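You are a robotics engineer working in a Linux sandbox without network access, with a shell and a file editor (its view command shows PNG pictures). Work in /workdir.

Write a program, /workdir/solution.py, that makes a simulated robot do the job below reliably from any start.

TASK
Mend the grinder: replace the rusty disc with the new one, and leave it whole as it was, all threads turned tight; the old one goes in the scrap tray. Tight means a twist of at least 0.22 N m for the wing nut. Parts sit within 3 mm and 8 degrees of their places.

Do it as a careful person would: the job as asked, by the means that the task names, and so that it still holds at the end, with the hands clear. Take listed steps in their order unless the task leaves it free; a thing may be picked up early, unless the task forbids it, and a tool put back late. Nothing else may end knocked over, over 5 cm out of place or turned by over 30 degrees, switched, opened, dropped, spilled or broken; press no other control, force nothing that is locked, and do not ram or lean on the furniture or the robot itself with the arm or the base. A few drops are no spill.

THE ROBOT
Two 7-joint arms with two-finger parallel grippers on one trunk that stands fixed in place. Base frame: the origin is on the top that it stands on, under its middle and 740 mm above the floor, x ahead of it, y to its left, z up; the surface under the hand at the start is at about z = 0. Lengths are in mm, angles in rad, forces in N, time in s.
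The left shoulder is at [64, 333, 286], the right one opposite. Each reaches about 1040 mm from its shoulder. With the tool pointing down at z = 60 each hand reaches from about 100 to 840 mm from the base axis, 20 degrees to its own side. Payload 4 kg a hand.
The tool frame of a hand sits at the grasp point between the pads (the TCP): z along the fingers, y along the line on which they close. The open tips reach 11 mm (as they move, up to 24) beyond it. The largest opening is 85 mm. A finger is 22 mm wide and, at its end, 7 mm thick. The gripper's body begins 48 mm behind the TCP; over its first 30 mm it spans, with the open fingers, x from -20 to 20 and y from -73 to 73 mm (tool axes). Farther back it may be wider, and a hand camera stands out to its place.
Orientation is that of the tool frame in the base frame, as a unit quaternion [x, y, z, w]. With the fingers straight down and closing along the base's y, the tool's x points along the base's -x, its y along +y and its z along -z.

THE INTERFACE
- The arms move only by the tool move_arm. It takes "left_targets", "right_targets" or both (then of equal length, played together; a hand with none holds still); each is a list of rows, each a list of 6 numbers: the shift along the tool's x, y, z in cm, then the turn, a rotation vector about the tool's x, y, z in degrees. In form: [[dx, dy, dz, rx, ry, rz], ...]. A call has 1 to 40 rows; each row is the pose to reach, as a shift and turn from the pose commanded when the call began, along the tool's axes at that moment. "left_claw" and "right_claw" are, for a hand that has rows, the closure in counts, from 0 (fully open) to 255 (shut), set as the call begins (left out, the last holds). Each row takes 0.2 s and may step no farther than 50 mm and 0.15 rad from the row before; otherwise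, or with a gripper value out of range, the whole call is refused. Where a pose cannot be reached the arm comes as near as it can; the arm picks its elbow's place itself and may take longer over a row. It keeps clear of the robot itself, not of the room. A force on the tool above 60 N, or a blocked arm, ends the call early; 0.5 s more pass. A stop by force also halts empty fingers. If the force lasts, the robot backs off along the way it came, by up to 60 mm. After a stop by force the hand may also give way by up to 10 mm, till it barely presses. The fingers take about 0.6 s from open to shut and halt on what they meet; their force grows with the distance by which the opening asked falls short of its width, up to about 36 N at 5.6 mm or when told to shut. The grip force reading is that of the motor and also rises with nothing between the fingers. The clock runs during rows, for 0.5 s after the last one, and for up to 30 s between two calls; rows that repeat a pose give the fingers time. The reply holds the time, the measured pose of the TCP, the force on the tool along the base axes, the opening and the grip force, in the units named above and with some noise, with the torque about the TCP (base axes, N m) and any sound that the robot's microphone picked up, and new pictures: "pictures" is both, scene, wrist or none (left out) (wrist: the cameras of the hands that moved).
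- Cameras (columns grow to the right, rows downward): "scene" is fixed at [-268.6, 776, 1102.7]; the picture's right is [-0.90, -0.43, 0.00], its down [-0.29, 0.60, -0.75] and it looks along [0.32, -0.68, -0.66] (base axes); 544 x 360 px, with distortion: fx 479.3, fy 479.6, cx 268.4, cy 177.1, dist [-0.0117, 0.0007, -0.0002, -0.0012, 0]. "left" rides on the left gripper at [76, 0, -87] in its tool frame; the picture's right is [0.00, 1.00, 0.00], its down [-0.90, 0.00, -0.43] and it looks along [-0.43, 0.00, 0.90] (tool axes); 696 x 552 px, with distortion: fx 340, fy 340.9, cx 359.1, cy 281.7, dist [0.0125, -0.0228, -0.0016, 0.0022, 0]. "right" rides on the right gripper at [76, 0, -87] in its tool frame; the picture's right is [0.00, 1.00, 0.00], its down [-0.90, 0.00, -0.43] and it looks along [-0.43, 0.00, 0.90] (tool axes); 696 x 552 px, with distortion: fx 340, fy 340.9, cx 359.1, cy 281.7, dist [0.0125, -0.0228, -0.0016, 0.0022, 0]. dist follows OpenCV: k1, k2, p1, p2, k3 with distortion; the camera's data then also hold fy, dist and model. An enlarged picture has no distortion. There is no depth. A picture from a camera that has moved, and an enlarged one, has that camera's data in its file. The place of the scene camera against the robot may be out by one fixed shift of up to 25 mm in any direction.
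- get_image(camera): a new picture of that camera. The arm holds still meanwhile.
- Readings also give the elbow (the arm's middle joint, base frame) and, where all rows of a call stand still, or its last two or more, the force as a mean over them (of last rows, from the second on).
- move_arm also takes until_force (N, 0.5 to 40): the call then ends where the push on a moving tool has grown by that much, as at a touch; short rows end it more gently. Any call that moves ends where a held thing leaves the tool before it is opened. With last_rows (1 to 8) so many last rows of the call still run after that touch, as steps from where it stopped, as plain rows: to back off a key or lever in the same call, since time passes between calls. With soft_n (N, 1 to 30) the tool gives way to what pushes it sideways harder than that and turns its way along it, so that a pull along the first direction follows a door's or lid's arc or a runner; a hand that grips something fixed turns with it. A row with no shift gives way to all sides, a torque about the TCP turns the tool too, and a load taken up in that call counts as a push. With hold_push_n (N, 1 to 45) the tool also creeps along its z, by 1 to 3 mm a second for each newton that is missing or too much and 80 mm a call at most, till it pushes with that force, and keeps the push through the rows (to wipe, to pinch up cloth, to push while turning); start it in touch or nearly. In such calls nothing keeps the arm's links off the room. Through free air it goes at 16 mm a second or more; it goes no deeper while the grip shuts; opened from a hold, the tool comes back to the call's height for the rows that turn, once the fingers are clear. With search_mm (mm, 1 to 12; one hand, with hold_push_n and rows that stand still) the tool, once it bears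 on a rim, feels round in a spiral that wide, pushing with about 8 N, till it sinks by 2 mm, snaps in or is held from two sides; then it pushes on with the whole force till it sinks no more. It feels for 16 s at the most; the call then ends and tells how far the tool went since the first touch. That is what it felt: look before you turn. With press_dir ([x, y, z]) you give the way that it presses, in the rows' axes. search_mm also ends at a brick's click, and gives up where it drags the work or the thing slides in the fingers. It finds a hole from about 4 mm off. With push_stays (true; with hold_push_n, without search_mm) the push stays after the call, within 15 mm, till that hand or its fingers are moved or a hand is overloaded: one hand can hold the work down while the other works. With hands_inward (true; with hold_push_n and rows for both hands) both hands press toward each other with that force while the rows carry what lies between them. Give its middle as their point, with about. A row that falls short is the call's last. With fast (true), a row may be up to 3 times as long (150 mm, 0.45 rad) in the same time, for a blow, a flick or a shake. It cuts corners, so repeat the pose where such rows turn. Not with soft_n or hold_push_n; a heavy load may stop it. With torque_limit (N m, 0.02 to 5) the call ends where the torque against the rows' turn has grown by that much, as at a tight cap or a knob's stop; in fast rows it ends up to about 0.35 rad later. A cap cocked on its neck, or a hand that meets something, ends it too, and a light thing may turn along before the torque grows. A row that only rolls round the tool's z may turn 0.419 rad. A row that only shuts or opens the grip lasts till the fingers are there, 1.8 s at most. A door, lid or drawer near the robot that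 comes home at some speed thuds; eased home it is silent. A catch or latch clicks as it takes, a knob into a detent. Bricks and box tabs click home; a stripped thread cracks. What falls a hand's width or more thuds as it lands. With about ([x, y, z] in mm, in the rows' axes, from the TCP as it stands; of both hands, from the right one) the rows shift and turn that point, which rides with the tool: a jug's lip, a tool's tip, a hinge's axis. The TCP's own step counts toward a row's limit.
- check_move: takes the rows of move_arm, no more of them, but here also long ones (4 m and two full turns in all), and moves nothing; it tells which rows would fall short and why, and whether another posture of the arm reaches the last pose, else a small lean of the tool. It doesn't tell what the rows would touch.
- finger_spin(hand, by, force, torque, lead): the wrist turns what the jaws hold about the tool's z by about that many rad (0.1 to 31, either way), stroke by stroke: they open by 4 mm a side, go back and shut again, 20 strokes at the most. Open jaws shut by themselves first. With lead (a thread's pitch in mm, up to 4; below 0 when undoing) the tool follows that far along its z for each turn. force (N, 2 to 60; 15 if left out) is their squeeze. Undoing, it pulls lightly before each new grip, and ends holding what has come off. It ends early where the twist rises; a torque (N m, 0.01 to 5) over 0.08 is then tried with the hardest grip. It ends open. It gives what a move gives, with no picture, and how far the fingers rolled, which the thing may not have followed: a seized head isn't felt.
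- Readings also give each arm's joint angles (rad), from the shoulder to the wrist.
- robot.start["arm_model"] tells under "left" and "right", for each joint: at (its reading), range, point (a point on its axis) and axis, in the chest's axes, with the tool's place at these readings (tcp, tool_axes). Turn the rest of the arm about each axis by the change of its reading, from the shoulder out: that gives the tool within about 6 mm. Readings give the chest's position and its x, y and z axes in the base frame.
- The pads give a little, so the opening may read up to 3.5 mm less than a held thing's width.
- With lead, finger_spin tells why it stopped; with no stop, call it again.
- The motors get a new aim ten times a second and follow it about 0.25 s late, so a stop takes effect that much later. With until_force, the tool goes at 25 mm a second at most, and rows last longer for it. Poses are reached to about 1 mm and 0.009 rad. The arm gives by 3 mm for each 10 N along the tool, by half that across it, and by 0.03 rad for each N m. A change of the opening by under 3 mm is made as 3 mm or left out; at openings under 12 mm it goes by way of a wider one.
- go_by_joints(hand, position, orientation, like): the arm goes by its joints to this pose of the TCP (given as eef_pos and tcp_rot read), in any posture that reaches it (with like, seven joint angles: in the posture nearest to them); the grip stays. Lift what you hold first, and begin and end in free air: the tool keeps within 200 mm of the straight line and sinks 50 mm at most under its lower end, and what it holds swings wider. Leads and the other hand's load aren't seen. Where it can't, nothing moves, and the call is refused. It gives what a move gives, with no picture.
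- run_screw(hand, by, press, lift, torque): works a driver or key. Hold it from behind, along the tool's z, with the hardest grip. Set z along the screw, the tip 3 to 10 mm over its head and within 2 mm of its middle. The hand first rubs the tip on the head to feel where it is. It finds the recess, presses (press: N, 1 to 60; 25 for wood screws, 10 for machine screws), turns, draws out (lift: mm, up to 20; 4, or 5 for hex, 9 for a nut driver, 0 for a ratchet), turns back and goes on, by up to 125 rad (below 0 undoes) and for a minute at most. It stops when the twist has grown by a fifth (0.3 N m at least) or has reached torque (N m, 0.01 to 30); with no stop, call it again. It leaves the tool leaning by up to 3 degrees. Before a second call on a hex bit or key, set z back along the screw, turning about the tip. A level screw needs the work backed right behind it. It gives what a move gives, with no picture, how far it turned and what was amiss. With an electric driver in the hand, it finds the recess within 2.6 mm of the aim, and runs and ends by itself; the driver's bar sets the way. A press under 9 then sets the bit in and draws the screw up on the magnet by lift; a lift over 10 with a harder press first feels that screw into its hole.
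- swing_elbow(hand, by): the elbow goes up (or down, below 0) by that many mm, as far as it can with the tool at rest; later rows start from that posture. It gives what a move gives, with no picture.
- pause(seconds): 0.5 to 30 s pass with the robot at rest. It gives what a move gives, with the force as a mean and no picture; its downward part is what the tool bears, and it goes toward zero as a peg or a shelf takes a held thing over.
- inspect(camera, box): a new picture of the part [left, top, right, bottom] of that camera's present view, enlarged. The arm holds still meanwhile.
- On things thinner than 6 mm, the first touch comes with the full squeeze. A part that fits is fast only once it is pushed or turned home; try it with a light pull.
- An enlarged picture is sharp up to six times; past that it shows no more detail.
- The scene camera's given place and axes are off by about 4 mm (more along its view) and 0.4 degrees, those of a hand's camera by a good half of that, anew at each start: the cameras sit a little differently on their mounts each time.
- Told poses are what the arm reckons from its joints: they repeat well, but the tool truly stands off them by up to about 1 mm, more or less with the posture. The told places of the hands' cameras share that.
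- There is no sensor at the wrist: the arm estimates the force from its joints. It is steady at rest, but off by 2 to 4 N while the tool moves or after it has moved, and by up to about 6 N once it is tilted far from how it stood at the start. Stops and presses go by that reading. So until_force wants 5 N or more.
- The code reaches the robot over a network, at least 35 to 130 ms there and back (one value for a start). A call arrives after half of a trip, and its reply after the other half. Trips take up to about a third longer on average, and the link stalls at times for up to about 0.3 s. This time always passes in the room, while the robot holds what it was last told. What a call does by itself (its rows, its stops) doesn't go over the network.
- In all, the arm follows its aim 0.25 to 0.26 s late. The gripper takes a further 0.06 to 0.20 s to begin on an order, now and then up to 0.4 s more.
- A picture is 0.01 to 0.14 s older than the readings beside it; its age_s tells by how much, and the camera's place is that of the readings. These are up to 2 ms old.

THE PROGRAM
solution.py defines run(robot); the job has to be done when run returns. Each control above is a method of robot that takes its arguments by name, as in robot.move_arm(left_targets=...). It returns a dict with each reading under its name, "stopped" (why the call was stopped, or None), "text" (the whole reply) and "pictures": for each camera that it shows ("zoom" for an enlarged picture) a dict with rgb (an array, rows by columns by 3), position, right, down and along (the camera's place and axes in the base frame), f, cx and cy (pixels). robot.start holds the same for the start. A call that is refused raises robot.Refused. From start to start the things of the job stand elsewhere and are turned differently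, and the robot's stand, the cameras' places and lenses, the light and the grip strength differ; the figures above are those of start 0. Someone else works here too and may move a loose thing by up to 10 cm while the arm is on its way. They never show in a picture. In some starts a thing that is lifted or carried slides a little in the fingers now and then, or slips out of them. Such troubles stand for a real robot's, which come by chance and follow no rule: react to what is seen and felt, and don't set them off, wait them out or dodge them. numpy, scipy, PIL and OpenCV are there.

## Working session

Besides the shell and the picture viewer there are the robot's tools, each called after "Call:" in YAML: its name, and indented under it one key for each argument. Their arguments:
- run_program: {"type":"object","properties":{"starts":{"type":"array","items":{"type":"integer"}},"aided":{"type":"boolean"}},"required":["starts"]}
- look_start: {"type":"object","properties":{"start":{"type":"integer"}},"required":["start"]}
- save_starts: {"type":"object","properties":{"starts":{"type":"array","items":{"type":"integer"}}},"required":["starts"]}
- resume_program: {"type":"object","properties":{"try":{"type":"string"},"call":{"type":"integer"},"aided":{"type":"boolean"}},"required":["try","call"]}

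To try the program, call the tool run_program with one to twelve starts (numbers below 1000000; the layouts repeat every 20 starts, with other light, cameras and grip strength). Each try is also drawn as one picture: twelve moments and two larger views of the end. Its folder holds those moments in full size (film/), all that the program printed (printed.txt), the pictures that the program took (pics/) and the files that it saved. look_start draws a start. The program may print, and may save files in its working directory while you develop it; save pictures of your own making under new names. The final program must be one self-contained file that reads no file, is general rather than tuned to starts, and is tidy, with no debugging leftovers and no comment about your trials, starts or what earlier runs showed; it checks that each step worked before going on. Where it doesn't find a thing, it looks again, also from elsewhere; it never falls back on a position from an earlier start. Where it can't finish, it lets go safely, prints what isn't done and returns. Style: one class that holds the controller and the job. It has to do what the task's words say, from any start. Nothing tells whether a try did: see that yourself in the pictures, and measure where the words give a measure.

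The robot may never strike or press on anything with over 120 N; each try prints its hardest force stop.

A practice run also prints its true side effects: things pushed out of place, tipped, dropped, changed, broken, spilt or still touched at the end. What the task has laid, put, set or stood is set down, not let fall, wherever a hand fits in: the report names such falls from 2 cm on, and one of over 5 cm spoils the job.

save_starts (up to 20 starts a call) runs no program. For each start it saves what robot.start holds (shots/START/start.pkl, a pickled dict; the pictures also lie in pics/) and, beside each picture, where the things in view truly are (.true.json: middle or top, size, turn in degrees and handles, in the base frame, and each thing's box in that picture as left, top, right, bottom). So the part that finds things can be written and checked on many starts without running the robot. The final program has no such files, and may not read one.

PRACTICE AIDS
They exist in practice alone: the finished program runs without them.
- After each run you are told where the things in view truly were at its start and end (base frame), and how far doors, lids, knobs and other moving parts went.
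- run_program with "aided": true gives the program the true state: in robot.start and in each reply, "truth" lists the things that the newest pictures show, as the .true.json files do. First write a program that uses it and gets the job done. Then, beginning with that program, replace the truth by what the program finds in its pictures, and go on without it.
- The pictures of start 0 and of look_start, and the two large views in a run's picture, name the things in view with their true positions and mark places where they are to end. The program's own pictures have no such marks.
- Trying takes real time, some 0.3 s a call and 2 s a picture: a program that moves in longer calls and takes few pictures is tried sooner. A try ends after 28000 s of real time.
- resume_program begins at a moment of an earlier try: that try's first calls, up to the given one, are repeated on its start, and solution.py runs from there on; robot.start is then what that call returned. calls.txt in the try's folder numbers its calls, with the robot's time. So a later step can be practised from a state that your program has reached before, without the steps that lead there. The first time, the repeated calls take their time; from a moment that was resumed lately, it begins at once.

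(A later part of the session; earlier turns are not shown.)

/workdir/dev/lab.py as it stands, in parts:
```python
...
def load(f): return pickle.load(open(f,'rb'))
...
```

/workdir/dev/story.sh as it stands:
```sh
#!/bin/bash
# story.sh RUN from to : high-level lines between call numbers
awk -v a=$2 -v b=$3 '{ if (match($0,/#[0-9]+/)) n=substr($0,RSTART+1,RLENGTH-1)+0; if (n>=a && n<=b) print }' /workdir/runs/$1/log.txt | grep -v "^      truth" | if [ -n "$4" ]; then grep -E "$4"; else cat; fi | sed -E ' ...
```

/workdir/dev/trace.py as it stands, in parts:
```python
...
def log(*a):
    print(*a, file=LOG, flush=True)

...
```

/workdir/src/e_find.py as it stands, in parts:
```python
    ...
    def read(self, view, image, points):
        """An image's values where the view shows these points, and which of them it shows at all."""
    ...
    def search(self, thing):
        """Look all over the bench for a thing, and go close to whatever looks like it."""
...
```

View /tmp/x.png

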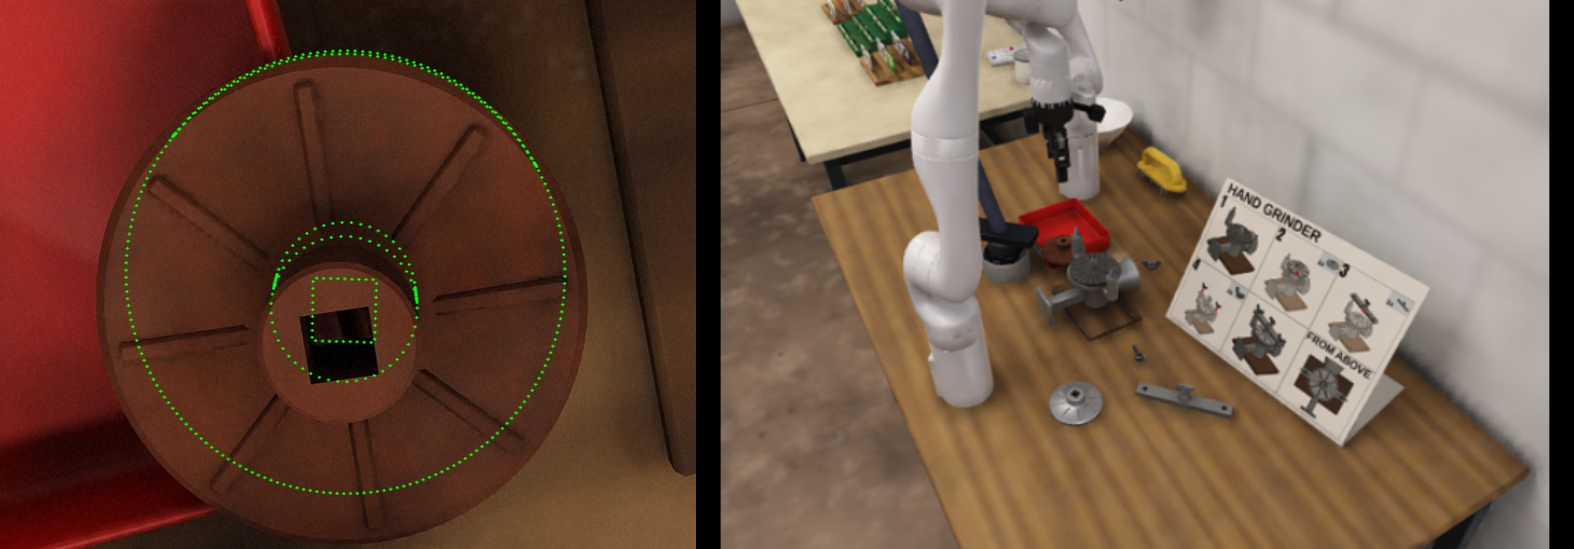

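```bash
cd /workdir && dev/story.sh 020_start66 0 1400 "^approach|hold \(|^!! (pick|set_down|lay_aside|approach|search)|^set_down|INJECT|^find|^unscrew|^fasten|^mount_part|^scrap" 130 | head -130; cat dev/holds_test.py
```

```text
unscrew t14.4 #16 nut
set_down t196.2 #79 (300.0 -240.0 0.0 | r0.0 p0.0 y177.9)
unscrew t207.4 #86 nut
INJECT nut (271.9 4.7 192.2 | r0.3 p-0.5 y-51.3) in grinder (-61.9 34.4 192.2 | r0.3 p-0.5 y-6.3)
!! lay_aside: the nut slipped out of the fingers
find t388.1 #151 nut
approach t426.1 #172 bridge (291.3 -63.4 130.0 | r0.0 p0.0 y-45.0)
 hold (291.3 -63.4 179.8 | r0.0 p0.0 y-45.0) 7.7 True
set_down t453.2 #196 (380.0 -400.0 0.0 | r0.0 p0.0 y-147.1)
scrap t464.5 #203 rusty disc
approach t464.5 #203 rusty disc (101.5 103.9 -0.1 | r0.1 p0.4 y133.5)
 hold (290.6 -63.4 139.2 | r0.0 p0.0 y135.0) 29.7 True
set_down t496.0 #230 (101.2 105.2 4.0 | r0.0 p0.0 y-49.5)
mount_part t507.2 #237 new disc
approach t507.2 #237 new disc (290.0 -62.9 100.0 | r0.0 p0.0 y-44.9)
 hold (443.0 -208.8 38.1 | r-0.0 p-0.0 y-143.9) 29.7 True
mount_part t550.4 #275 bridge
approach t550.4 #275 bridge (290.6 -64.0 130.0 | r0.0 p0.0 y-45.0)
 hold (379.0 -400.1 49.1 | r0.0 p-0.0 y-147.3) 7.7 True
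fasten t591.3 #312 nut
approach t591.3 #312 nut (341.8 -114.3 141.0 | r0.0 p0.0 y-45.0)
 hold (299.5 -240.9 25.8 | r-0.1 p0.0 y178.2) 16.3 True
INJECT nut (328.8 -181.7 156.9 | r0.1 p0.2 y-113.8) in grinder (110.4 -56.9 156.9 | r0.1 p0.2 y-68.8)
find t624.7 #334 nut
fasten t664.5 #357 nut
approach t664.5 #357 nut (341.8 -114.3 141.0 | r0.0 p0.0 y-45.0)
 hold (328.5 -181.7 26.2 | r0.2 p0.1 y-130.8) 16.3 True
!! pick: the nut is not where it should be
find t683.4 #371 nut
fasten t720.9 #392 nut
approach t720.9 #392 nut (341.8 -114.3 141.0 | r0.0 p0.0 y-45.0)
 hold (328.7 -181.7 26.1 | r0.0 p0.3 y-130.8) 16.3 True
!! pick: the nut is not where it should be
find t740.6 #407 nut
fasten t779.5 #428 nut
approach t779.5 #428 nut (341.8 -114.3 141.0 | r0.0 p0.0 y-45.0)
 hold (328.4 -181.6 26.2 | r0.2 p0.2 y-130.8) 16.3 True
!! pick: the nut is not where it should be
find t796.7 #440 nut
fasten t834.9 #461 nut
approach t834.9 #461 nut (341.8 -114.3 141.0 | r0.0 p0.0 y-45.0)
 hold (328.7 -181.6 26.2 | r0.0 p0.2 y-130.9) 16.3 True
!! pick: the nut is not where it should be
find t853.1 #474 nut
fasten t891.9 #495 nut
approach t891.9 #495 nut (341.8 -114.3 141.0 | r0.0 p0.0 y-45.0)
 hold (328.3 -181.8 26.2 | r0.2 p0.5 y-130.8) 16.3 True
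INJECT nut (336.0 -166.3 166.5 | r0.1 p-0.3 y-108.0) in grinder (104.6 -40.9 166.5 | r0.1 p-0.3 y-63.1)
find t922.7 #518 nut
fasten t961.2 #539 nut
approach t961.2 #539 nut (341.8 -114.3 141.0 | r0.0 p0.0 y-45.0)
 hold (322.2 -160.6 29.3 | r14.9 p26.8 y-45.2) 41.8 False
set_down t989.7 #556 (300.0 -240.0 4.2 | r28.9 p-8.3 y-162.6)
!! set_down: the nut slipped out of the fingers
!! lay_aside: the nut slipped out of the fingers
find t1004.6 #561 nut
fasten t1037.0 #573 nut
approach t1037.0 #573 nut (341.8 -114.3 141.0 | r0.0 p0.0 y-45.0)
 hold (304.7 -295.4 26.0 | r0.1 p0.0 y178.1) 16.3 True
fasten t1213.4 #642 nut
approach t1213.4 #642 nut (239.4 -13.6 141.0 | r0.0 p0.0 y-44.9)
 hold (299.1 105.8 23.8 | r-0.5 p9.9 y-178.1) 41.8 False
set_down t1245.3 #661 (360.0 100.0 22.2 | r151.2 p-8.6 y-2.2)
approach t1256.4 #670 nut (239.4 -13.6 141.0 | r0.0 p0.0 y-44.9)
 hold (358.0 101.1 27.0 | r0.0 p3.0 y-179.8) 21.5 False
set_down t1283.1 #685 (360.0 100.0 8.4 | r74.6 p-13.6 y42.6)
approach t1294.4 #694 nut (239.4 -13.6 141.0 | r0.0 p0.0 y-44.9)
 hold (376.9 83.5 23.5 | r-0.1 p9.0 y-54.7) 41.8 False
set_down t1327.7 #716 (400.0 140.0 8.4 | r85.0 p-0.0 y69.5)
approach t1339.4 #725 nut (239.4 -13.6 141.0 | r0.0 p0.0 y-44.9)
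 hold (415.7 130.4 25.0 | r3.1 p10.0 y-19.3) 41.8 False
!! pick: the nut is not where it should be
find t1362.7 #737 nut
!! search: the arm did not get through (stopped in row 20 (left hand): the arm was blocked (upper arm on something outside); the c
find t1402.6 #752 nut
!! search: the arm did not get through (stopped in row 19 (left hand): the arm was blocked (upper arm on something outside); the c
find t1409.6 #757 nut
fasten t1434.9 #769 nut
approach t1434.9 #769 nut (239.4 -13.6 141.0 | r0.0 p0.0 y-44.9)
 hold (404.7 117.0 22.2 | r-0.1 p39.0 y-107.6) 41.8 False
!! lay_aside: the arm did not get through (stopped in row 9 (left hand): the arm was blocked (upper arm on something outside); the
!! lay_aside: the arm did not get through (stopped in row 9 (left hand): the arm was blocked; the commanded pose is now the measur
!! lay_aside: the arm did not get through (stopped in row 8 (left hand): the arm was blocked (upper arm on something outside); the
!! lay_aside: the arm did not get through (stopped in row 8 (left hand): the arm was blocked; the commanded pose is now the measur
!! lay_aside: the arm did not get through (stopped in row 8 (left hand): the arm was blocked (upper arm on something outside); the
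!! lay_aside: the arm did not get through (stopped in row 8 (left hand): the arm was blocked; the commanded pose is now the measur
!! lay_aside: the arm did not get through (stopped in row 8 (left hand): the arm was blocked; the commanded pose is now the measur
!! lay_aside: the arm did not get through (stopped in row 9 (left hand): the held thing left the tool; the commanded pose is now t
find t1566.7 #837 nut
fasten t1597.3 #849 nut
approach t1597.3 #849 nut (239.4 -13.6 141.0 | r0.0 p0.0 y-44.9)
 hold (367.3 65.9 26.0 | r0.0 p0.1 y-116.3) 16.3 True
INJECT nut (241.6 -10.0 190.9 | r0.3 p0.2 y32.7) in grinder (-73.1 4.1 190.9 | r0.3 p0.2 y77.6)
find t1623.8 #867 nut
fasten t1659.7 #892 nut
approach t1659.7 #892 nut (239.4 -13.6 141.0 | r0.0 p0.0 y-44.9)
 hold (402.8 73.8 33.2 | r-1.1 p1.5 y-150.8) 16.3 False
set_down t1684.8 #907 (380.0 80.0 20.8 | r160.0 p0.0 y8.8)
approach t1696.2 #916 nut (239.4 -13.6 141.0 | r0.0 p0.0 y-44.9)
 hold (380.5 76.7 23.5 | r0.0 p9.0 y-80.8) 41.8 False
approach t1709.1 #922 nut (239.4 -13.6 141.0 | r0.0 p0.0 y-44.9)
 hold (382.8 75.4 23.5 | r0.0 p8.9 y-80.6) 41.8 False
set_down t1740.0 #946 (400.0 140.0 8.4 | r85.0 p-0.3 y71.7)
approach t1751.4 #955 nut (239.4 -13.6 141.0 | r0.0 p0.0 y-44.9)
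 hold (414.4 129.9 25.0 | r3.1 p10.0 y-17.7) 41.8 False
!! pick: the nut is not where it should be
find t1777.8 #972 nut
fasten t1807.5 #984 nut
approach t1807.5 #984 nut (239.4 -13.6 141.0 | r0.0 p0.0 y-44.9)
 hold (344.3 148.5 23.8 | r-0.1 p18.9 y171.3) 41.8 False
set_down t1842.4 #1007 (400.0 140.0 8.1 | r75.0 p-0.1 y70.1)
approach t1853.8 #1016 nut (239.4 -13.6 141.0 | r0.0 p0.0 y-44.9)
 hold (418.5 131.9 22.8 | r-0.0 p-0.9 y-19.0) 41.8 False
set_down t1881.3 #1036 (380.0 140.0 8.4 | r90.0 p-1.5 y72.5)
approach t1892.6 #1045 nut (239.4 -13.6 141.0 | r0.0 p0.0 y-44.9)
 hold (401.8 135.3 24.7 | r-3.5 p30.0 y-22.3) 41.8 False
!! pick: the nut is not where it should be
find t1915.4 #1056 nut
fasten t1951.3 #1071 nut
approach t1951.3 #1071 nut (239.4 -13.6 141.0 | r0.0 p0.0 y-44.9)
 hold (379.6 156.8 22.8 | r0.1 p1.0 y-150.7) 41.8 False
set_down t1982.9 #1096 (380.0 80.0 9.5 | r100.0 p0.4 y7.9)
approach t1994.5 #1105 nut (239.4 -13.6 141.0 | r0.0 p0.0 y-44.9)
 hold (384.2 63.2 24.2 | r3.1 p-0.0 y96.6) 41.8 False
!! lay_aside: the nut slipped out of the fingers
find t2032.8 #1129 nut
fasten t2061.4 #1141 nut
approach t2061.4 #1141 nut (239.4 -13.6 141.0 | r0.0 p0.0 y-44.9)
 hold (362.2 160.7 22.8 | r-0.0 p0.9 y-147.0) 41.8 False
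set_down t2083.7 #1158 (360.0 160.0 9.5 | r100.0 p0.7 y105.7)
from hunt_test import *
out=load('hunt_out.pkl')
def hj(k):
    pose=out[k]
    if pose is None: return ''
    m,part,views,r=setup(R,k)
    m.clutter=np.zeros(CELLS); part['pose']=pose; part['lost']=False
    t0=time.time()
    a=m.ways_to_hold(part,True); 
    if a: return f"{k}{part['kind'][0]} S{min(map(first_of,a)):.0f}"
    b=m.ways_to_hold(part,False)
    where=f"{k}{part['kind'][0]} {np.round(moved(np.linalg.inv(r['G']),pose[:3,3])).astype(int).tolist()}t{tilt_of(pose):.0f}"
    if not b: return where+' NONE'
    w=min(b,key=first_of); hold=w[2]
    l=m.landing(part,m.gripped(hold,np.linalg.inv(w[1][1])@pose),hold['width'])
    return where+f" n{len(b)} c{w[0]:.0f} w{hold['width']} lean{tilt_of(w[1][1]):.0f} land{tilt_of(l[1]) if l[1] is not None else -1:.0f} {time.time()-t0:.0f}s"
if __name__=='__main__':
    from multiprocessing import Pool
    with Pool(2) as p:
        for line in p.imap(hj,sys.argv[1:] or list(out)):
            if line: print(line,end=' | ',flush=True)
```

```bash
cd /workdir && EL=1 dev/story.sh 020_start66 596 800 "el\[" 175 | sed -E 's/ F[-0-9., ]+ o/ o/; s/stopped in row.*/STOP/' | awk 'NR%1==0' | cut -c1-110 | awk '$3=="l"' | head -90
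```

```text
 #750 t1396.4 l 21 c0 (433.9 171.1 130.6 | r-0.4 p0.7 y-154.3) o85.3 el[323, 413, 604] the left upper arm lean
 #751 t1397.2 l 1 c0 (433.9 171.1 130.6 | r-0.3 p0.7 y-154.3) o85.3 el[323, 413, 604] hardest press of base, t
 #752 t1402.6 l 24 uf22 (434.0 170.9 190.6 | r-0.3 p0.7 y-154.3) o85.3 el[291, 419, 626] hardest press of base
 #756 t1408.8 l 28 c0 (420.1 153.6 364.5 | r-1.0 p0.0 y109.7) o85.3 el[316, 441, 601] the left upper arm leant
 #757 t1409.6 l 1 c0 (420.0 153.7 364.4 | r-1.0 p0.0 y109.8) o85.3 el[316, 441, 601] the left upper arm leant 
 #759 t1412.5 l 11 c0 (409.7 140.8 379.4 | r0.0 p0.1 y31.5) o85.3 el[315, 429, 606] the left upper arm leant o
 #762 t1416.9 l 17 c0 (409.8 140.9 379.5 | r0.2 p0.1 y151.4) o85.3 el[204, 379, 678] hardest press of base, tr
 #765 t1421.3 l 17 c0 (409.4 140.7 379.2 | r-0.2 p0.2 y-88.4) o85.3 el[164, 335, 694] hardest press of base, t
 #768 t1434.9 l 14 c0 (462.9 168.3 122.2 | r-0.1 p-0.2 y-149.9) o85.3 el[308, 361, 625] hardest press of base,
 #773 t1442.3 l 15 c63 (387.5 67.4 87.3 | r-0.3 p39.0 y-107.7) o64.0 el[285, 96, 553] hardest press of base, t
 #775 t1443.8 l 3  (399.5 99.9 44.1 | r-0.2 p38.9 y-107.0) o64.0 el[302, 96, 538] hardest press of base, trunk
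 #776 t1444.6 l 1  (399.1 99.8 45.7 | r-0.2 p38.9 y-107.0) o64.4 el[302, 97, 539] hardest press of base, trunk
 #777 t1445.4 l 1  (399.6 98.5 45.1 | r-0.2 p38.9 y-107.2) o64.4 el[302, 96, 538] hardest press of base, trunk
 #778 t1446.2 l 1  (400.7 98.9 44.6 | r-0.2 p38.9 y-107.0) o64.0 el[303, 96, 538] hardest press of base, trunk
 #780 t1447.3 l 1  (399.1 99.4 44.7 | r-0.2 p38.9 y-107.2) o64.0 el[302, 96, 538] hardest press of base, trunk
 #781 t1448.1 l 1  (399.2 99.4 44.6 | r-0.2 p38.9 y-107.0) o64.4 el[302, 96, 538] hardest press of base, trunk
 #782 t1448.9 l 1  (400.7 98.9 45.4 | r-0.2 p38.9 y-107.0) o64.0 el[302, 96, 538] hardest press of base, trunk
 #783 t1449.8 l 1  (399.7 98.2 45.7 | r-0.2 p38.9 y-107.2) o64.4 el[302, 96, 538] hardest press of base, trunk
 #784 t1453.6 l 16 uf10 (404.5 118.0 21.4 | r-0.2 p38.9 y-107.0) o64.4 el[314, 97, 528] hardest press of base,
 #785 t1454.4 l 1  (404.4 117.7 21.4 | r-0.2 p38.9 y-107.0) o64.4 el[313, 97, 528] hardest press of base, trun
 #786 t1455.2 l 1  (405.5 117.1 21.3 | r-0.2 p38.9 y-107.0) o64.4 el[314, 97, 527] hardest press of base, trun
 #787 t1456.9 l 1 c255 (405.5 115.7 24.5 | r0.1 p39.2 y-106.9) o41.6 el[312, 96, 528] hardest press of base, t
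 #788 t1460.6 l 15 uf22 (400.8 101.7 45.5 | r-0.2 p39.1 y-107.0) o41.6 el[303, 97, 539] hardest press of base,
 #789 t1461.8 l 3  (390.1 65.8 92.9 | r-0.2 p39.0 y-107.1) o41.6 el[284, 97, 555] hardest press of base, trunk
 #792 t1467.8 l 14  (377.2 94.3 151.7 | r-0.2 p0.1 y-82.8) o41.6 el[235, 284, 666] hardest press of base, trun
 #794 t1470.3 l 11  (368.8 155.6 83.6 | r1.0 p-28.3 y-84.5) o41.6 el[284, 470, 614] the left upper arm leant o
 #795 t1475.8 l 24 uf22 (364.5 185.3 135.0 | r0.7 p-28.3 y-83.7) o41.6 el[215, 503, 637] the left upper arm le
 #798 t1480.5 l 8  (357.7 115.0 151.3 | r-0.4 p-0.1 y-82.3) o41.6 el[237, 318, 668] hardest press of base, tru
 #800 t1483.1 l 11  (347.9 179.4 82.7 | r0.5 p-26.8 y-83.4) o41.6 el[267, 487, 617] the left upper arm leant o
```

```bash
cd /workdir && EL=1 dev/story.sh 020_start66 728 752 "" 600 | sed -E 's/ F[-0-9., ]+ o/ o/' | grep -v "support\|spot" | cut -c1-420 | head -40; grep -h "check" runs/020_start66/log.txt | grep -v check_grasp | head -3; grep -n "check_move" -A0 runs/020_start66/calls.txt | head -2
```

```text
 #729 t1347.4 r 3  (419.3 126.7 53.1 | r3.2 p9.9 y-20.1) o64.4 el[230, -31, 529] 
 #730 t1348.2 r 1  (420.3 127.3 54.9 | r3.2 p9.9 y-20.1) o64.4 el[230, -31, 529] 
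 #732 t1349.4 r 1  (419.5 126.7 54.9 | r3.3 p9.9 y-19.9) o64.4 el[230, -32, 529] 
 #733 t1353.2 r 16 uf10 (415.0 130.2 24.0 | r3.2 p9.9 y-19.6) o64.4 el[234, -22, 514] 
 #734 t1354.0 r 1  (415.1 130.2 24.3 | r3.2 p9.9 y-19.6) o64.4 el[234, -22, 514] 
 #735 t1355.8 r 1 c255 (417.7 132.5 33.9 | r3.9 p9.6 y-19.4) o10.4 el[232, -24, 519] 
!! pick: the nut is not where it should be
!! take: the nut is not where it should be
!! start_nut: the nut is not where it should be
!! fasten: the nut is not where it should be
withdraw t1355.8 #735
 #736 t1357.3 r 1 c182 (417.5 132.3 33.7 | r3.8 p9.6 y-19.6) o24.4 el[231, -24, 519] 
 #737 t1362.7 r 24 uf22 (423.6 122.7 84.0 | r3.6 p10.1 y-19.5) o24.4 el[224, -39, 542] 
find t1362.7 #737 nut
search t1362.7 #737 nut
 #739 t1371.1 r 38 c0 (399.6 138.6 380.8 | r-0.2 p0.1 y114.2) o85.3 el[167, -32, 564] 
 #742 t1375.5 r 17 c0 (399.5 139.0 379.6 | r0.1 p-0.1 y-125.9) o85.3 el[173, -49, 579] 
 #745 t1379.9 r 17 c0 (399.4 138.6 380.0 | r0.3 p-0.1 y-5.8) o85.3 el[180, -67, 592] 
eye_on t1379.9 #746 nut (412.1 137.2 12.0 | r119.0 p-0.0 y-17.0)
 #748 t1390.8 r 11  (285.6 -105.8 479.0 | r0.5 p0.2 y-2.7) o85.3 el[48, -296, 705] 
 #750 t1396.4 l 21 c0 (433.9 171.1 130.6 | r-0.4 p0.7 y-154.3) o85.3 el[323, 413, 604] the left upper arm leant on something, up to 75 N / hardest press of base, trunk or arm so far: 73 N / stops so far: 1 / stopped in row 20 (left hand): the arm was blocked (upper arm on something outside); the commanded pose is now the measured one
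!! eye_on: the arm did not get through (stopped in row 20 (left hand): the arm was blocked (upper arm on something outside); the commanded pose is now the measured one)
!! search: the arm did not get through (stopped in row 20 (left hand): the arm was blocked (upper arm on something outside); the commanded pose is now the measured one)
!! find: the arm did not get through (stopped in row 20 (left hand): the arm was blocked (upper arm on something outside); the commanded pose is now the measured one)
withdraw t1396.4 #750
 #751 t1397.2 l 1 c0 (433.9 171.1 130.6 | r-0.3 p0.7 y-154.3) o85.3 el[323, 413, 604] hardest press of base, trunk or arm so far: 73 N / stops so far: 1
 #752 t1402.6 l 24 uf22 (434.0 170.9 190.6 | r-0.3 p0.7 y-154.3) o85.3 el[291, 419, 626] hardest press of base, trunk or arm so far: 73 N / stops so far: 1
find t1402.6 #752 nut
search t1402.6 #752 nut
   #552 check right_targets 17 right hand would fall short: row 16, 17 (row 16: joint 4 at its end (1 is at the shoulder); short by 79.0 mm and 0.785 rad; no clear posture reaches the last pose from here; it does with the tool turned by [0.052, 0.122, 0.227] rad about the base axes)
   #871 check right_targets 31 right hand would fall short: row 12, 13, 14, 15, 16, 17, 18, 19, 20, 21, 22, 23, 24, 25, 26, 27, 28, 29, 30, 31 (row 12: joint 3, 6 at its end (1 is at the shoulder); short by 31.0 mm and 0.017 rad; another posture of the arm reaches the last pose)
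   #872 check right_targets 31 right hand would fall short: row 14, 15, 16, 17, 18, 19, 20, 21, 22, 23, 24, 25, 26, 27, 28, 29, 30, 31 (row 14: joint 3, 6 at its end (1 is at the shoulder); short by 15.0 mm and 0.017 rad; another posture of the arm reaches the last pose)
5:5 1.3 s check_move
--
```

```bash
cd /workdir && python3 - <<'E'
import pickle,numpy as np
s=pickle.load(open('shots/6/start.pkl','rb'))
np.set_printoptions(precision=3,suppress=True)
for h in ('left','right'):
    m=s['arm_model'][h]
    for k,v in m.items(): print(h,k,np.round(np.array(v,float),2).tolist())
    print(s[h+'_elbow'])
E
grep -h -o "el\[[^]]*\]" runs/018_start5*/log.txt | head -0; cat dev/map.py | head -30
```

```text
left at [0.56, 0.22, -0.18, 1.26, 0.04, 1.67, 2.42]
left range [[-3.05, 3.05], [-2.2, 2.2], [-3.05, 3.05], [0.03, 2.53], [-3.05, 3.05], [-2.04, 2.04], [-3.05, 3.05]]
left point [[60.0, 330.0, -128.3], [62.8, 334.6, 0.0], [104.9, 316.0, 205.4], [139.4, 287.2, 411.0], [290.3, 144.7, 431.8], [369.0, 74.6, 442.2], [368.9, 74.4, 274.7]]
left axis [[0.0, 0.0, -1.0], [0.53, 0.85, 0.0], [0.18, -0.11, 0.98], [0.67, 0.74, -0.04], [0.74, -0.66, 0.1], [0.66, 0.75, 0.0], [0.0, -0.0, -1.0]]
left slides [0.0, 0.0, 0.0, 0.0, 0.0, 0.0, 0.0]
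left tcp [368.9, 74.4, 132.7]
left tool_axes [[-1.0, -0.0, -0.0], [-0.0, 1.0, -0.0], [0.0, -0.0, -1.0]]
[139.2, 287.1, 697.0]
right at [1.4, -0.17, 0.79, 1.56, 0.12, 1.7, 2.54]
right range [[-3.05, 3.05], [-2.2, 2.2], [-3.05, 3.05], [0.03, 2.53], [-3.05, 3.05], [-2.04, 2.04], [-3.05, 3.05]]
right point [[60.0, -330.0, -128.3], [65.3, -330.9, 0.0], [65.6, -367.5, 207.3], [56.0, -398.0, 415.3], [222.3, -275.2, 442.7], [308.6, -215.3, 456.2], [308.5, -215.1, 288.8]]
right axis [[0.0, 0.0, 1.0], [-0.99, 0.17, 0.0], [0.03, 0.17, -0.99], [-0.58, 0.81, 0.12], [-0.82, -0.56, -0.13], [-0.57, 0.82, 0.0], [-0.0, -0.0, 1.0]]
right slides [0.0, 0.0, 0.0, 0.0, 0.0, 0.0, 0.0]
right tcp [308.5, -215.1, 146.7]
right tool_axes [[-1.0, -0.0, -0.0], [-0.0, 1.0, 0.0], [0.0, 0.0, -1.0]]
[55.9, -397.9, 701.1]
from lab import *
ims=[]
for r in sys.argv[1:]:
    h,m,o=load(f'/workdir/runs/{r}/map.pkl')
    im=cv2.applyColorMap((np.minimum(h,300)*255/300).astype(np.uint8),cv2.COLORMAP_TURBO); im[(h==0)&o]=(200,200,200); im[(h==0)&~o]=(60,110,160); im[(m<100)&~o]//=2
    im=cv2.resize(im[::-1,::-1],None,fx=4,fy=4,interpolation=cv2.INTER_NEAREST)
    for x,y in ((0,0),(60,330),(60,-330)): cv2.circle(im,(int((890-y)*.4),int((940-x)*.4)),18,(255,255,255),1)
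    for x,y in ((60,330),(60,-330)): cv2.circle(im,(int((890-y)*.4),int((940-x)*.4)),100,(255,255,255),1)
    ims.append(im)
sheet(ims,2)
```

```bash
cd /workdir && cat > /tmp/el.py <<'E'
import re,glob,numpy as np
for f in sorted(glob.glob('runs/01[24589]_*/log.txt')+glob.glob('runs/02*/log.txt'),key=lambda f:int(re.search(r'start(\d+)',f).group(1))%20):
    t=open(f).read()
    m=re.search(r"'grinder', '\((\S+) (\S+) \S+ \| r\S+ p\S+ y(\S+)\)",t)
    if not m: continue
    x,y,a=map(float,m.groups()); a=np.radians(a); n=np.array([-np.sin(a),np.cos(a)])
    if n@np.array([x,y])<-100 or n[0]<-0.3: n=-n
    d=lambda p: 430-(np.array(p[:2])-[x,y])@n
    out={}
    for h,e in re.findall(r"#\d+ t\S+ ([lr]) .* el\[([^]]*)\]",t):
        e=list(map(float,e.split(','))); out.setdefault(h,[]).append(d(e))
    s=int(re.search(r'start(\d+)',f).group(1))
    print(f"{s}({s%20}) n{np.degrees(np.arctan2(n[1],n[0])):.0f} sh {d((64,333)):.0f}/{d((64,-333)):.0f}",{h:round(min(v)) for h,v in out.items()},'LEANT' if 'leant' in t else '',end=' | ')
E
python3 /tmp/el.py | tr -d "'"; cd dev && python3 map.py 020_start66 020_start67 018_start55 018_start56 && ls -t /tmp/*.png /tmp/*.jpg 2>/dev/null | head -2; sed -n 1,40p lab.py
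```

```text
/tmp/x.png
import pickle,glob,json,sys,time,os
src=''.join(open(f).read() for f in sorted(glob.glob('/workdir/src/*.py')))
exec(src)
np.set_printoptions(precision=2,suppress=True,linewidth=200)
def load(f): return pickle.load(open(f,'rb'))
class Fake:
    def __init__(s,d): s.start=d
    def get_image(s,camera): return {'pictures':{camera:s.start['pictures'][camera]}}
def mender(start):
    m=GrinderMender(Fake(load(f'/workdir/shots/{start}/start.pkl')))
    for h in HANDS: m.calibrate(h)
    return m
def truth(start):
    T={}
    for c in ('scene','left','right'):
        for t in json.load(open(f'/workdir/shots/{start}/pics/000_{c}.true.json'))['things']:
            if 'centre' in t: T[t['name']]=t
            else: T.setdefault(t['name'],dict(t,centre=t['top']))
    return T
def draw(v,view,things,k=1.0,gain=1.0):
    im=np.clip(view['rgb'][...,::-1]*gain,0,255).astype(np.uint8); im=cv2.resize(im,None,fx=k,fy=k,interpolation=cv2.INTER_CUBIC)
    for i,(sh,po) in enumerate(things):
        idx=v.outline(view,sh,po,[t for j,t in enumerate(things) if j!=i])
        px,_=v.project(view,moved(po,sh['points'][idx]))
        for q in (px+0.5)*k-0.5: cv2.circle(im,(int(q[0]*16),int(q[1]*16)),16,[(0,255,0),(255,0,255),(0,255,255),(255,255,0),(0,0,255)][i%5],-1,cv2.LINE_AA,4)
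    return im
def sheet(ims,cols,f='/workdir/dev/t.png'):
    H=max(i.shape[0] for i in ims);W=max(i.shape[1] for i in ims)
    out=np.zeros((H*((len(ims)+cols-1)//cols),W*cols,3),np.uint8)
    for n,i in enumerate(ims): out[n//cols*H:n//cols*H+i.shape[0],n%cols*W:n%cols*W+i.shape[1]]=i
    cv2.imwrite(f,out)
def six(T): return np.r_[T[:3,3],np.degrees(Rotation.from_matrix(T[:3,:3]).as_rotvec())]
def replay(run,n,start=None):
    """mender + view for saved picture n of a run"""
    picture,hand,state,mount,corr=load(f'/workdir/runs/{run}/p{n:04d}.pkl')
    m=GrinderMender(Fake(load('/workdir/shots/0/start.pkl')))
    m.state=state; m.mount=mount; m.correction=corr; m.hand=hand
    m.margins=np.full(CELLS,200.)
    v=m.make_view(picture,hand)
    return m,vTraceback (most recent call last):
  File "/tmp/el.py", line 6, in <module>
    x,y,a=map(float,m.groups()); a=np.radians(a); n=np.array([-np.sin(a),np.cos(a)])
    ^^^^^
ValueError: could not convert string to float: "135.0)'"
```

```bash
cd /workdir && sed -i 's/y(\\S+)\\)/y([-0-9.]+)\\)/' /tmp/el.py && python3 /tmp/el.py | tr -d "'"
```

```text
40(0) n45 sh 139/610 {l: 144, r: 331}  | 20(0) n45 sh 136/609 {l: 195, r: 350}  | 60(0) n45 sh 140/611 {l: 137, r: 458}  | 41(1) n-0 sh 628/627 {l: 476, r: 480}  | 22(2) n45 sh 260/729 {l: 233, r: 394}  | 22(2) n45 sh 258/730 {l: 139, r: 417}  | 42(2) n45 sh 259/730 {l: 217, r: 563}  | 63(3) n-45 sh 680/211 {l: 570, r: 262}  | 43(3) n-45 sh 680/209 {l: 584, r: 254}  | 64(4) n45 sh 310/780 {l: 249, r: 619}  | 44(4) n45 sh 310/781 {l: 292, r: 583}  | 24(4) n45 sh 310/781 {l: 290, r: 444}  | 25(5) n-0 sh 728/726 {l: 618, r: 439}  | 65(5) n0 sh 726/726 {l: 556, r: 460}  | 25(5) n0 sh 721/726 {l: 612, r: 472}  | 45(5) n0 sh 726/726 {l: 611, r: 496}  | 46(6) n45 sh 309/780 {l: 277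, r: 609}  | 26(6) n45 sh 310/780 {l: 301, r: 447}  | 66(6) n45 sh 310/781 {l: 56, r: 393} LEANT | 27(7) n45 sh 260/730 {l: 209, r: 536}  | 27(7) n45 sh 256/729 {l: 223, r: 405}  | 47(7) n45 sh 259/731 {l: 202, r: 603}  | 67(7) n45 sh 258/728 {l: 231, r: 448}  | 48(8) n-0 sh 628/625 {l: 487, r: 274}  | 29(9) n0 sh 625/628 {l: 364, r: 352}  | 29(9) n0 sh 626/627 {l: 500, r: 365}  | 49(9) n0 sh 625/626 {l: 400, r: 382}  | 50(10) n45 sh 310/781 {l: 200, r: 631}  | 51(11) n45 sh 308/781 {l: 197, r: 474}  | 31(11) n45 sh 312/782 {l: 285, r: 451}  | 32(12) n45 sh 311/782 {l: 287, r: 448}  | 52(12) n45 sh 306/780 {l: 163, r: 520}  | 53(13) n45 sh 309/781 {l: 199, r: 487}  | 34(14) n0 sh 676/677 {l: 427, r: 517}  | 54(14) n0 sh 676/679 {l: 610, r: 520}  | 55(15) n45 sh 311/780 {l: 264, r: 633}  | 36(16) n0 sh 624/625 {l: 374, r: 400}  | 56(16) n0 sh 625/626 {l: 491, r: 412}  | 57(17) n45 sh 311/782 {l: 231, r: 615}  | 58(18) n-0 sh 727/726 {l: 602, r: 624}  | 38(18) n0 sh 727/730 {l: 444, r: 620}  | 59(19) n45 sh 309/781 {l: 282, r: 562}  | 
```

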